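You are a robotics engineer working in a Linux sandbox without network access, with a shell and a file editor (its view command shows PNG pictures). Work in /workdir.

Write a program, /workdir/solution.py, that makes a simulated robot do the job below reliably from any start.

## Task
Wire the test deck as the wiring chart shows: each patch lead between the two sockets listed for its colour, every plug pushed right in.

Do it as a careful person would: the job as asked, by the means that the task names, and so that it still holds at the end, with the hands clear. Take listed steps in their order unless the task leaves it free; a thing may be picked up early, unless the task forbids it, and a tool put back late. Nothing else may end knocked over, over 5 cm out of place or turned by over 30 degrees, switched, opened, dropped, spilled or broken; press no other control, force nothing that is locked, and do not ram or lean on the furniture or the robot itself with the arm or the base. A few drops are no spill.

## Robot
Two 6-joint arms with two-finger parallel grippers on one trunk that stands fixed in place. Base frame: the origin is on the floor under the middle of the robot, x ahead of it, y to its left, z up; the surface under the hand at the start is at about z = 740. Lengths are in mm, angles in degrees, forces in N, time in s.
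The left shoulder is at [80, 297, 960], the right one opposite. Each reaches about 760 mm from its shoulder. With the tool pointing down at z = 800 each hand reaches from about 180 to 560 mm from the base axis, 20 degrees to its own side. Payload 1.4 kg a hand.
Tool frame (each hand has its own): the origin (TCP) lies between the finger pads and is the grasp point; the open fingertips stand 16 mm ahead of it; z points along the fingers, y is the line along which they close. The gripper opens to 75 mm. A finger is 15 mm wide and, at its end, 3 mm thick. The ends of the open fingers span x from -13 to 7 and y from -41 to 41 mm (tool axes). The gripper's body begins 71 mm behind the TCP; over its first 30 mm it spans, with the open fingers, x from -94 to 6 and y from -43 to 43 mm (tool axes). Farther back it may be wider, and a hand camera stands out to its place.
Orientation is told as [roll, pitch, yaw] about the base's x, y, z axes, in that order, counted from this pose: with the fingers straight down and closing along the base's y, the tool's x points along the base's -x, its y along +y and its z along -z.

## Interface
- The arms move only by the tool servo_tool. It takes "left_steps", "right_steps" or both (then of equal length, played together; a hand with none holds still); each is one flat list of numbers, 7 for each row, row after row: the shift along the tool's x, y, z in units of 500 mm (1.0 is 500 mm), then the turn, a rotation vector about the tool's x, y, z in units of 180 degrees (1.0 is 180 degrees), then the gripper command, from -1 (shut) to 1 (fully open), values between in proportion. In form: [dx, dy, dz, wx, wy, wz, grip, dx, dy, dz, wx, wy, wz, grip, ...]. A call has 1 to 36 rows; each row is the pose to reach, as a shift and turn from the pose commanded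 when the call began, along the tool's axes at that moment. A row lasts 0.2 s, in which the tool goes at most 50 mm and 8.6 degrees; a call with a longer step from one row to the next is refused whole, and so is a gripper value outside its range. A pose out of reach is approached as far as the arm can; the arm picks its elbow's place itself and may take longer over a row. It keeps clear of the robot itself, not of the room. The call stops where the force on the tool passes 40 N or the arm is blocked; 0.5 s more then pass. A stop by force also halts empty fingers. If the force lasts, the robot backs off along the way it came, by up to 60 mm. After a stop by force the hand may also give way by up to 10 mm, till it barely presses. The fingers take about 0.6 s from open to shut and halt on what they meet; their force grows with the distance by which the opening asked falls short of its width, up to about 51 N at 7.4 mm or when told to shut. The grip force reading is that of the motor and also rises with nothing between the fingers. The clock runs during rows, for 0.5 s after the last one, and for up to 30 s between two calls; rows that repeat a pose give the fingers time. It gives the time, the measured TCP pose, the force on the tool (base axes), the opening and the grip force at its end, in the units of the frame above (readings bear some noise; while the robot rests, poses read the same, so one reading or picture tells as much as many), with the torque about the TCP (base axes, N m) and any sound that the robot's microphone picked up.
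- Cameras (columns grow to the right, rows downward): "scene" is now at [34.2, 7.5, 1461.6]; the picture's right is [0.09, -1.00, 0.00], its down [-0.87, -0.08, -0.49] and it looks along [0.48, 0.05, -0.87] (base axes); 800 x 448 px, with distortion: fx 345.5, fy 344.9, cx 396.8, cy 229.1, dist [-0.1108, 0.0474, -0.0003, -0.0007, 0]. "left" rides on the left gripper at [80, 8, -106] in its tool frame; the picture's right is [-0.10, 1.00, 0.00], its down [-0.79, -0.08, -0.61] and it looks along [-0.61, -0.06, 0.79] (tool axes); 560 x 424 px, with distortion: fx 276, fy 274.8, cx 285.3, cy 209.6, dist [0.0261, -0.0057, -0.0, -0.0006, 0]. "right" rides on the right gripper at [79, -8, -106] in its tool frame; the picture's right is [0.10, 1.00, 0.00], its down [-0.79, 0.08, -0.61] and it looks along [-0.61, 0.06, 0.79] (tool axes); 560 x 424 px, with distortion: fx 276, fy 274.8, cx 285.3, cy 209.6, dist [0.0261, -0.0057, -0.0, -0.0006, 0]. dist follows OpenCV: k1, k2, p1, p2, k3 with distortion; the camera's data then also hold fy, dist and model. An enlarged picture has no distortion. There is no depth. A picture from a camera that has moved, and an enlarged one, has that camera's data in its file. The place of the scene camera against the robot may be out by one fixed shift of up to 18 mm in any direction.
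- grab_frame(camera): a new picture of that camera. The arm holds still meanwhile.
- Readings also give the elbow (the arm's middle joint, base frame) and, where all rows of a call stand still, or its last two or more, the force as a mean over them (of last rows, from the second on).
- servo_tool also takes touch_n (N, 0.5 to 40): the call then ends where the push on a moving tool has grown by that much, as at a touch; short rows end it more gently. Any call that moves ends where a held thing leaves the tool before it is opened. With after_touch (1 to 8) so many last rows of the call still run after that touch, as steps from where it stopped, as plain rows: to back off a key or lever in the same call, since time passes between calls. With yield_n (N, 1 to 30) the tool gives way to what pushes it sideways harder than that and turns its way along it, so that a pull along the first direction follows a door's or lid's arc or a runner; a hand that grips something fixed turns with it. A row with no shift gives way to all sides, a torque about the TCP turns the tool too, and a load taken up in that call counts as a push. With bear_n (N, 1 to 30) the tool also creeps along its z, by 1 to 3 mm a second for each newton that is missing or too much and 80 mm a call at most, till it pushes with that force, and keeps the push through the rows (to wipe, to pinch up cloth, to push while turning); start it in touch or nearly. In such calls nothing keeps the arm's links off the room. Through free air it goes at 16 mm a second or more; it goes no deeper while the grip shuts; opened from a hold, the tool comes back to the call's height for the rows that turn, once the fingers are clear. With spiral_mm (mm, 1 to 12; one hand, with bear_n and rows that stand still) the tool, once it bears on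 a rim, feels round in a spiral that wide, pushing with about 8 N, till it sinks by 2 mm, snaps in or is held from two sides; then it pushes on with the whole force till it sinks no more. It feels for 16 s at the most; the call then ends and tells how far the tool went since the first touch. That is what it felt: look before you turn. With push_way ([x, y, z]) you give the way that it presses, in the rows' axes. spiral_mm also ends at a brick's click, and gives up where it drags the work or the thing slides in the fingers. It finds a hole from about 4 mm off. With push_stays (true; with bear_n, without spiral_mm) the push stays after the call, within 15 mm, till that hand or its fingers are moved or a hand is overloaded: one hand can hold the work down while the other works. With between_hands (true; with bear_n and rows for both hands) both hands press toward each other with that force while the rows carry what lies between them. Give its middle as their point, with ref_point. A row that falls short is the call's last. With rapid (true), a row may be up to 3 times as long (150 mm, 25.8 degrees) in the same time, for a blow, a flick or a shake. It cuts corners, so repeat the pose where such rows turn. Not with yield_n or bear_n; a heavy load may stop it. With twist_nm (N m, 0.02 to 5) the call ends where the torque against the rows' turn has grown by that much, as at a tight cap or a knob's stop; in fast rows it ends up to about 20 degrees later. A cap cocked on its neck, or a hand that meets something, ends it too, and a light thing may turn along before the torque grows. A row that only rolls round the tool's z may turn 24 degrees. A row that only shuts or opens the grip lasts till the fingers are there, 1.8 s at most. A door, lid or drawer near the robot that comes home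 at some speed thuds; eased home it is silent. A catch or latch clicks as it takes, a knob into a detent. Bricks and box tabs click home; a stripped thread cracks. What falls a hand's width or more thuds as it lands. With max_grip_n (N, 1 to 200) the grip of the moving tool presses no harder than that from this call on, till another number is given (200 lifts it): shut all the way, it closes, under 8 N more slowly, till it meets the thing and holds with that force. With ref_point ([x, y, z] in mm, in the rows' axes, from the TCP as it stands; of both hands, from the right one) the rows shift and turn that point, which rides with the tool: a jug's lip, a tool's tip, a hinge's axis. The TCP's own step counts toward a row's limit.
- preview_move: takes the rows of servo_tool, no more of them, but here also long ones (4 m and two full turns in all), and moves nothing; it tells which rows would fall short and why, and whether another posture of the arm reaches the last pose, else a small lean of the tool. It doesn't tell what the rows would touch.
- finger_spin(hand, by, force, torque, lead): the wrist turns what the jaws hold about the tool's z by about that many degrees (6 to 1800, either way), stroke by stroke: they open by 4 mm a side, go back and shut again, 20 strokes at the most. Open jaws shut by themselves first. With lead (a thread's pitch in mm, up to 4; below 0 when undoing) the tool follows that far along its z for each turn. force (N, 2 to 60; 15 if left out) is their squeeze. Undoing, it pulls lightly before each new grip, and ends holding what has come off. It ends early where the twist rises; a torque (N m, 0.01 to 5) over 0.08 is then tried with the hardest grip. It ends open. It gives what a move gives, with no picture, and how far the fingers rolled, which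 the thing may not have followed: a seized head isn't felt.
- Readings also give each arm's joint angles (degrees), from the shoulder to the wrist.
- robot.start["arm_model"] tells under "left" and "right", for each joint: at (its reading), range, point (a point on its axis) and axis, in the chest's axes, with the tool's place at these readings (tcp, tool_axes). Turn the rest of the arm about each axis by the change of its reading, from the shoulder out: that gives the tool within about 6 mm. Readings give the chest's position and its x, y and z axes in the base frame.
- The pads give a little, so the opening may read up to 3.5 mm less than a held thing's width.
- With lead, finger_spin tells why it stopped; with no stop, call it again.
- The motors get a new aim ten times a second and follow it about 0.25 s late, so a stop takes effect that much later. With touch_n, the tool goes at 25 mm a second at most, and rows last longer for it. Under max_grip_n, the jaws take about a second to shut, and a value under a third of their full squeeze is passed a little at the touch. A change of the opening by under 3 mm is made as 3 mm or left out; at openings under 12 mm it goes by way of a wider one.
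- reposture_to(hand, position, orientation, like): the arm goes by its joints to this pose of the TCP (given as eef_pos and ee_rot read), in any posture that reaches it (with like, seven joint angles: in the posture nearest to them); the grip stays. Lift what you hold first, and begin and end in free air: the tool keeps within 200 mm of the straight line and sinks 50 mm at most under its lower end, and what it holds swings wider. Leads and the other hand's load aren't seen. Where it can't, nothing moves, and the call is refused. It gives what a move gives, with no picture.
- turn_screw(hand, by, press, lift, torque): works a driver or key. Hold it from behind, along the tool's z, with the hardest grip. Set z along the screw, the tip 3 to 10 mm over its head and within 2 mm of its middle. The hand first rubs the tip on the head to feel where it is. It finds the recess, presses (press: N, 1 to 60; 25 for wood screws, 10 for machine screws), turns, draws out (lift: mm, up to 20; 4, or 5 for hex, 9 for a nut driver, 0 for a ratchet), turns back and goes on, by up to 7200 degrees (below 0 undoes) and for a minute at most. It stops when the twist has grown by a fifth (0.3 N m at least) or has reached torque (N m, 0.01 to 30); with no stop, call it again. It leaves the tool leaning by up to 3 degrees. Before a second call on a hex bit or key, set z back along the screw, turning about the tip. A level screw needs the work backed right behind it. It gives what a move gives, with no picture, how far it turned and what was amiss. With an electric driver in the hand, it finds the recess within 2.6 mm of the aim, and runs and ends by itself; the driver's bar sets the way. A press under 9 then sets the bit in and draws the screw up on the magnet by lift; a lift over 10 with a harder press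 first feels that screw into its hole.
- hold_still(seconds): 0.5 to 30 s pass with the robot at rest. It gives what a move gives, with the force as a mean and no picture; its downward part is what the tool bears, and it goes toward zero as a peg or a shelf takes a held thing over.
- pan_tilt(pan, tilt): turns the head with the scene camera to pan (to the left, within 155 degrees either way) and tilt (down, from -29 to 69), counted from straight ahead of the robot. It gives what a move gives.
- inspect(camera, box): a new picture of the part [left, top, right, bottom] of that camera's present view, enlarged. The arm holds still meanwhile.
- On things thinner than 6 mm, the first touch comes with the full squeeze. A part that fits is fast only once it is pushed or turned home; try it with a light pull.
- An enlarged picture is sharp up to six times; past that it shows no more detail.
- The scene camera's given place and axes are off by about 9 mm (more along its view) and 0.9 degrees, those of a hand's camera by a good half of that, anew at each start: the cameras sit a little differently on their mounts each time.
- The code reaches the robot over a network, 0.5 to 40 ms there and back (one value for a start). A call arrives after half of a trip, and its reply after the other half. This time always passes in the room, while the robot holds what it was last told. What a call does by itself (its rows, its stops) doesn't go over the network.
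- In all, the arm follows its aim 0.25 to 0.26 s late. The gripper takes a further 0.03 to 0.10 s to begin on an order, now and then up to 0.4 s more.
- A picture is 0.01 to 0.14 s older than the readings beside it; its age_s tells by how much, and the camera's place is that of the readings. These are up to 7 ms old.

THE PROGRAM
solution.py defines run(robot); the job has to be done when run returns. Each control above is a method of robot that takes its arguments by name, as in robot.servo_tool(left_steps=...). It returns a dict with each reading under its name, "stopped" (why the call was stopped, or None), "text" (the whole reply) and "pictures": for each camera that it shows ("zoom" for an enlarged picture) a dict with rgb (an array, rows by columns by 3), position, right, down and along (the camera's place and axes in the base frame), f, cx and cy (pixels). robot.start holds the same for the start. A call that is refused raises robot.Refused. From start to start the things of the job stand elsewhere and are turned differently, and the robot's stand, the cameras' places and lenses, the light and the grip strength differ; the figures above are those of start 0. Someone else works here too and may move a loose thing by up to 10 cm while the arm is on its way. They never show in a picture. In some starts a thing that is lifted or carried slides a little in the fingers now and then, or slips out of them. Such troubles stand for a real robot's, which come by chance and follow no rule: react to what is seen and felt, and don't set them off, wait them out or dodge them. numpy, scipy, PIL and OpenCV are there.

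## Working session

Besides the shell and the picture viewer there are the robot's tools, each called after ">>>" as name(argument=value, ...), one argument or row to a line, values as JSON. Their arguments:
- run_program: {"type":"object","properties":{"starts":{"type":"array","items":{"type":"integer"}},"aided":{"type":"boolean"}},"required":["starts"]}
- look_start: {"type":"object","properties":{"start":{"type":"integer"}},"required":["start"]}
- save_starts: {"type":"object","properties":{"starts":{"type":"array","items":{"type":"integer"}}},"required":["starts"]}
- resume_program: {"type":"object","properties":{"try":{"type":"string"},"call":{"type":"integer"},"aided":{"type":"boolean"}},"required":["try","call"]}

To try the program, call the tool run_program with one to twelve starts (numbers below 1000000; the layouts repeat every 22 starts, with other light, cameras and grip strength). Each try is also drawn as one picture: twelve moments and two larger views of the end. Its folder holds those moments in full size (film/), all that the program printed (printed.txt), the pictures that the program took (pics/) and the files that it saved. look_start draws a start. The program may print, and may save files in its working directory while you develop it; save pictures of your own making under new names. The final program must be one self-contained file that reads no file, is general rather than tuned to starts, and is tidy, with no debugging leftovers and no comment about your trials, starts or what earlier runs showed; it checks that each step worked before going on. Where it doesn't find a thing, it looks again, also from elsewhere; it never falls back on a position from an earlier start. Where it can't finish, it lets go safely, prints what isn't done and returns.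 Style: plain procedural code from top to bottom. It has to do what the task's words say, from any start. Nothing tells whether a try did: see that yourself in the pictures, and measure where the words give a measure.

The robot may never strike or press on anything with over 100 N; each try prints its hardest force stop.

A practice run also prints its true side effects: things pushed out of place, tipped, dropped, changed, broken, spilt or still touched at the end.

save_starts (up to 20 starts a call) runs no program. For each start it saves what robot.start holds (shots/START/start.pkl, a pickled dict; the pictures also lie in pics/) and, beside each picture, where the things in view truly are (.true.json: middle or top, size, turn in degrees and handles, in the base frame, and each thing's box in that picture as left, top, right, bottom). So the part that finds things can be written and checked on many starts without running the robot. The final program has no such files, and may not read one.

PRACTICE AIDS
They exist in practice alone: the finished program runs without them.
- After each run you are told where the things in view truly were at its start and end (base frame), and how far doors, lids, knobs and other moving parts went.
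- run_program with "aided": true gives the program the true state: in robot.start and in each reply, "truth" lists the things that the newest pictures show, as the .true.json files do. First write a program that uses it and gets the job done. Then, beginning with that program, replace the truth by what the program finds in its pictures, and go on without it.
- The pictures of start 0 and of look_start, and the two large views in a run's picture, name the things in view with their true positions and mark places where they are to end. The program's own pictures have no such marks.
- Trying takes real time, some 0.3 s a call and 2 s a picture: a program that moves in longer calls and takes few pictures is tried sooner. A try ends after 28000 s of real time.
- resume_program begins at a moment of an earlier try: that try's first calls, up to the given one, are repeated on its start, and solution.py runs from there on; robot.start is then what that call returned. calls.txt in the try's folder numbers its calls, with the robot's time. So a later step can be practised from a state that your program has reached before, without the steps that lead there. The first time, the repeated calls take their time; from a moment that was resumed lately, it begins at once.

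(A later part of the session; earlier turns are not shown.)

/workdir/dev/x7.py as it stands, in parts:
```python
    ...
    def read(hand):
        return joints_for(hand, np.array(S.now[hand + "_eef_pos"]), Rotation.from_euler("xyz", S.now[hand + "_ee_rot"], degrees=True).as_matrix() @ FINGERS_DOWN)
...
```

View /workdir/dev/v.png

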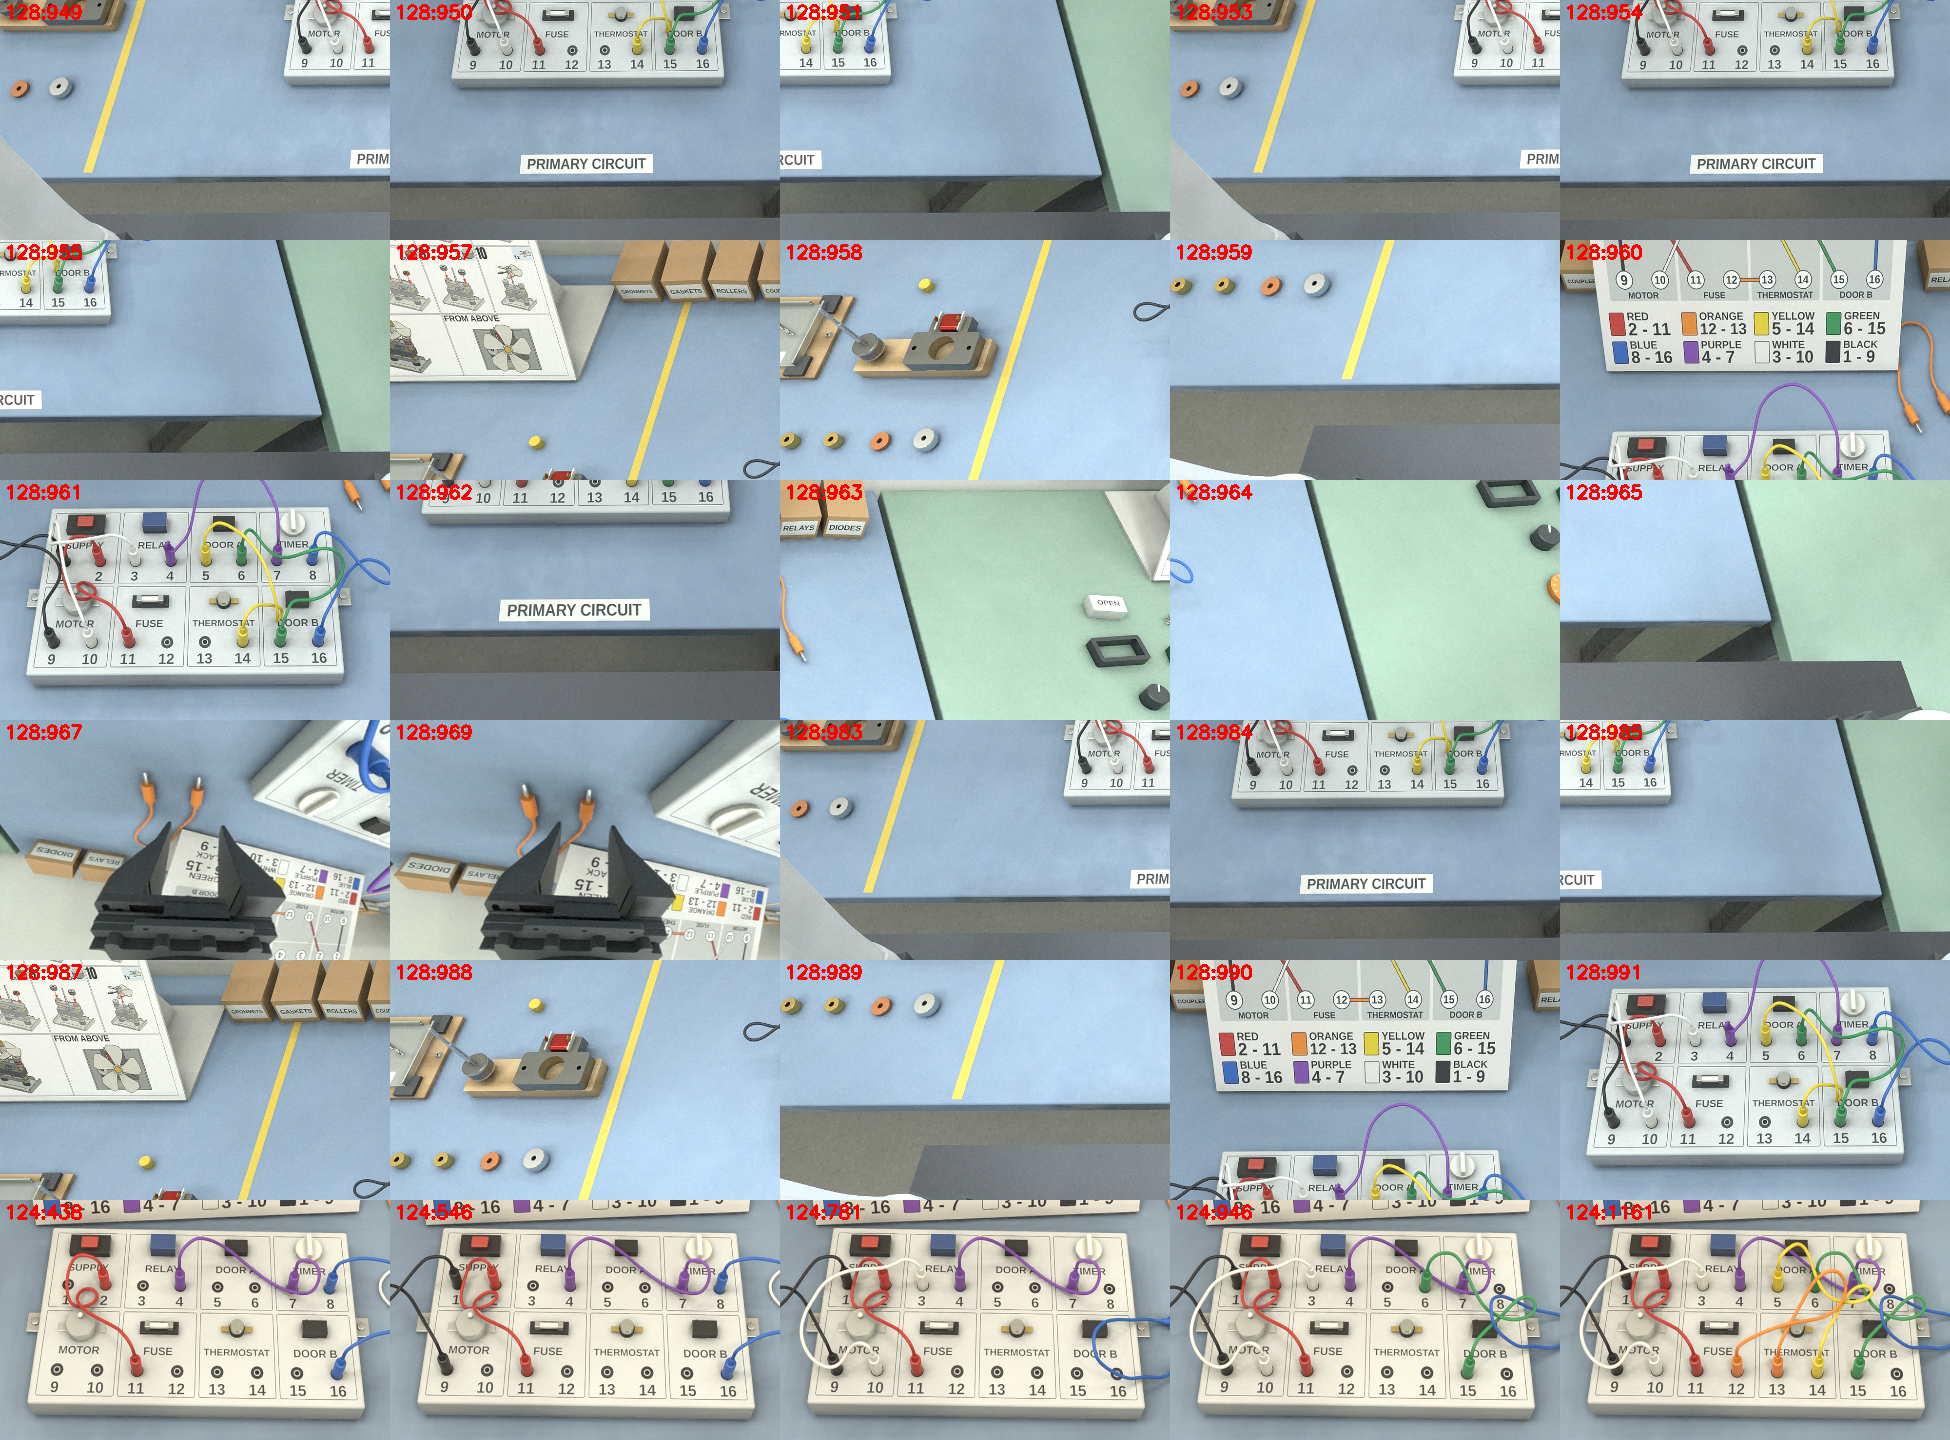

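```bash
cd /workdir; cmp solution.py runs/043_start135/solution.py && echo "identical to the tested file"; grep -nE "DBG|open\(|pickle|truth|imread|imwrite|log\(\"" solution.py; grep -n "print(" solution.py | grep -v "_print("; python3 -c "import ast;ast.parse(open('solution.py').read());print('parses')"
```

```text
identical to the tested file
1392:            print(f"Setback with the {colour} lead: {setback}.")
1441:        print("Nothing is wired: the deck or its chart couldn't be made out.")
1455:            print(f"Not done: the {colour} lead isn't in socket {socket + 1}.")
parses
```

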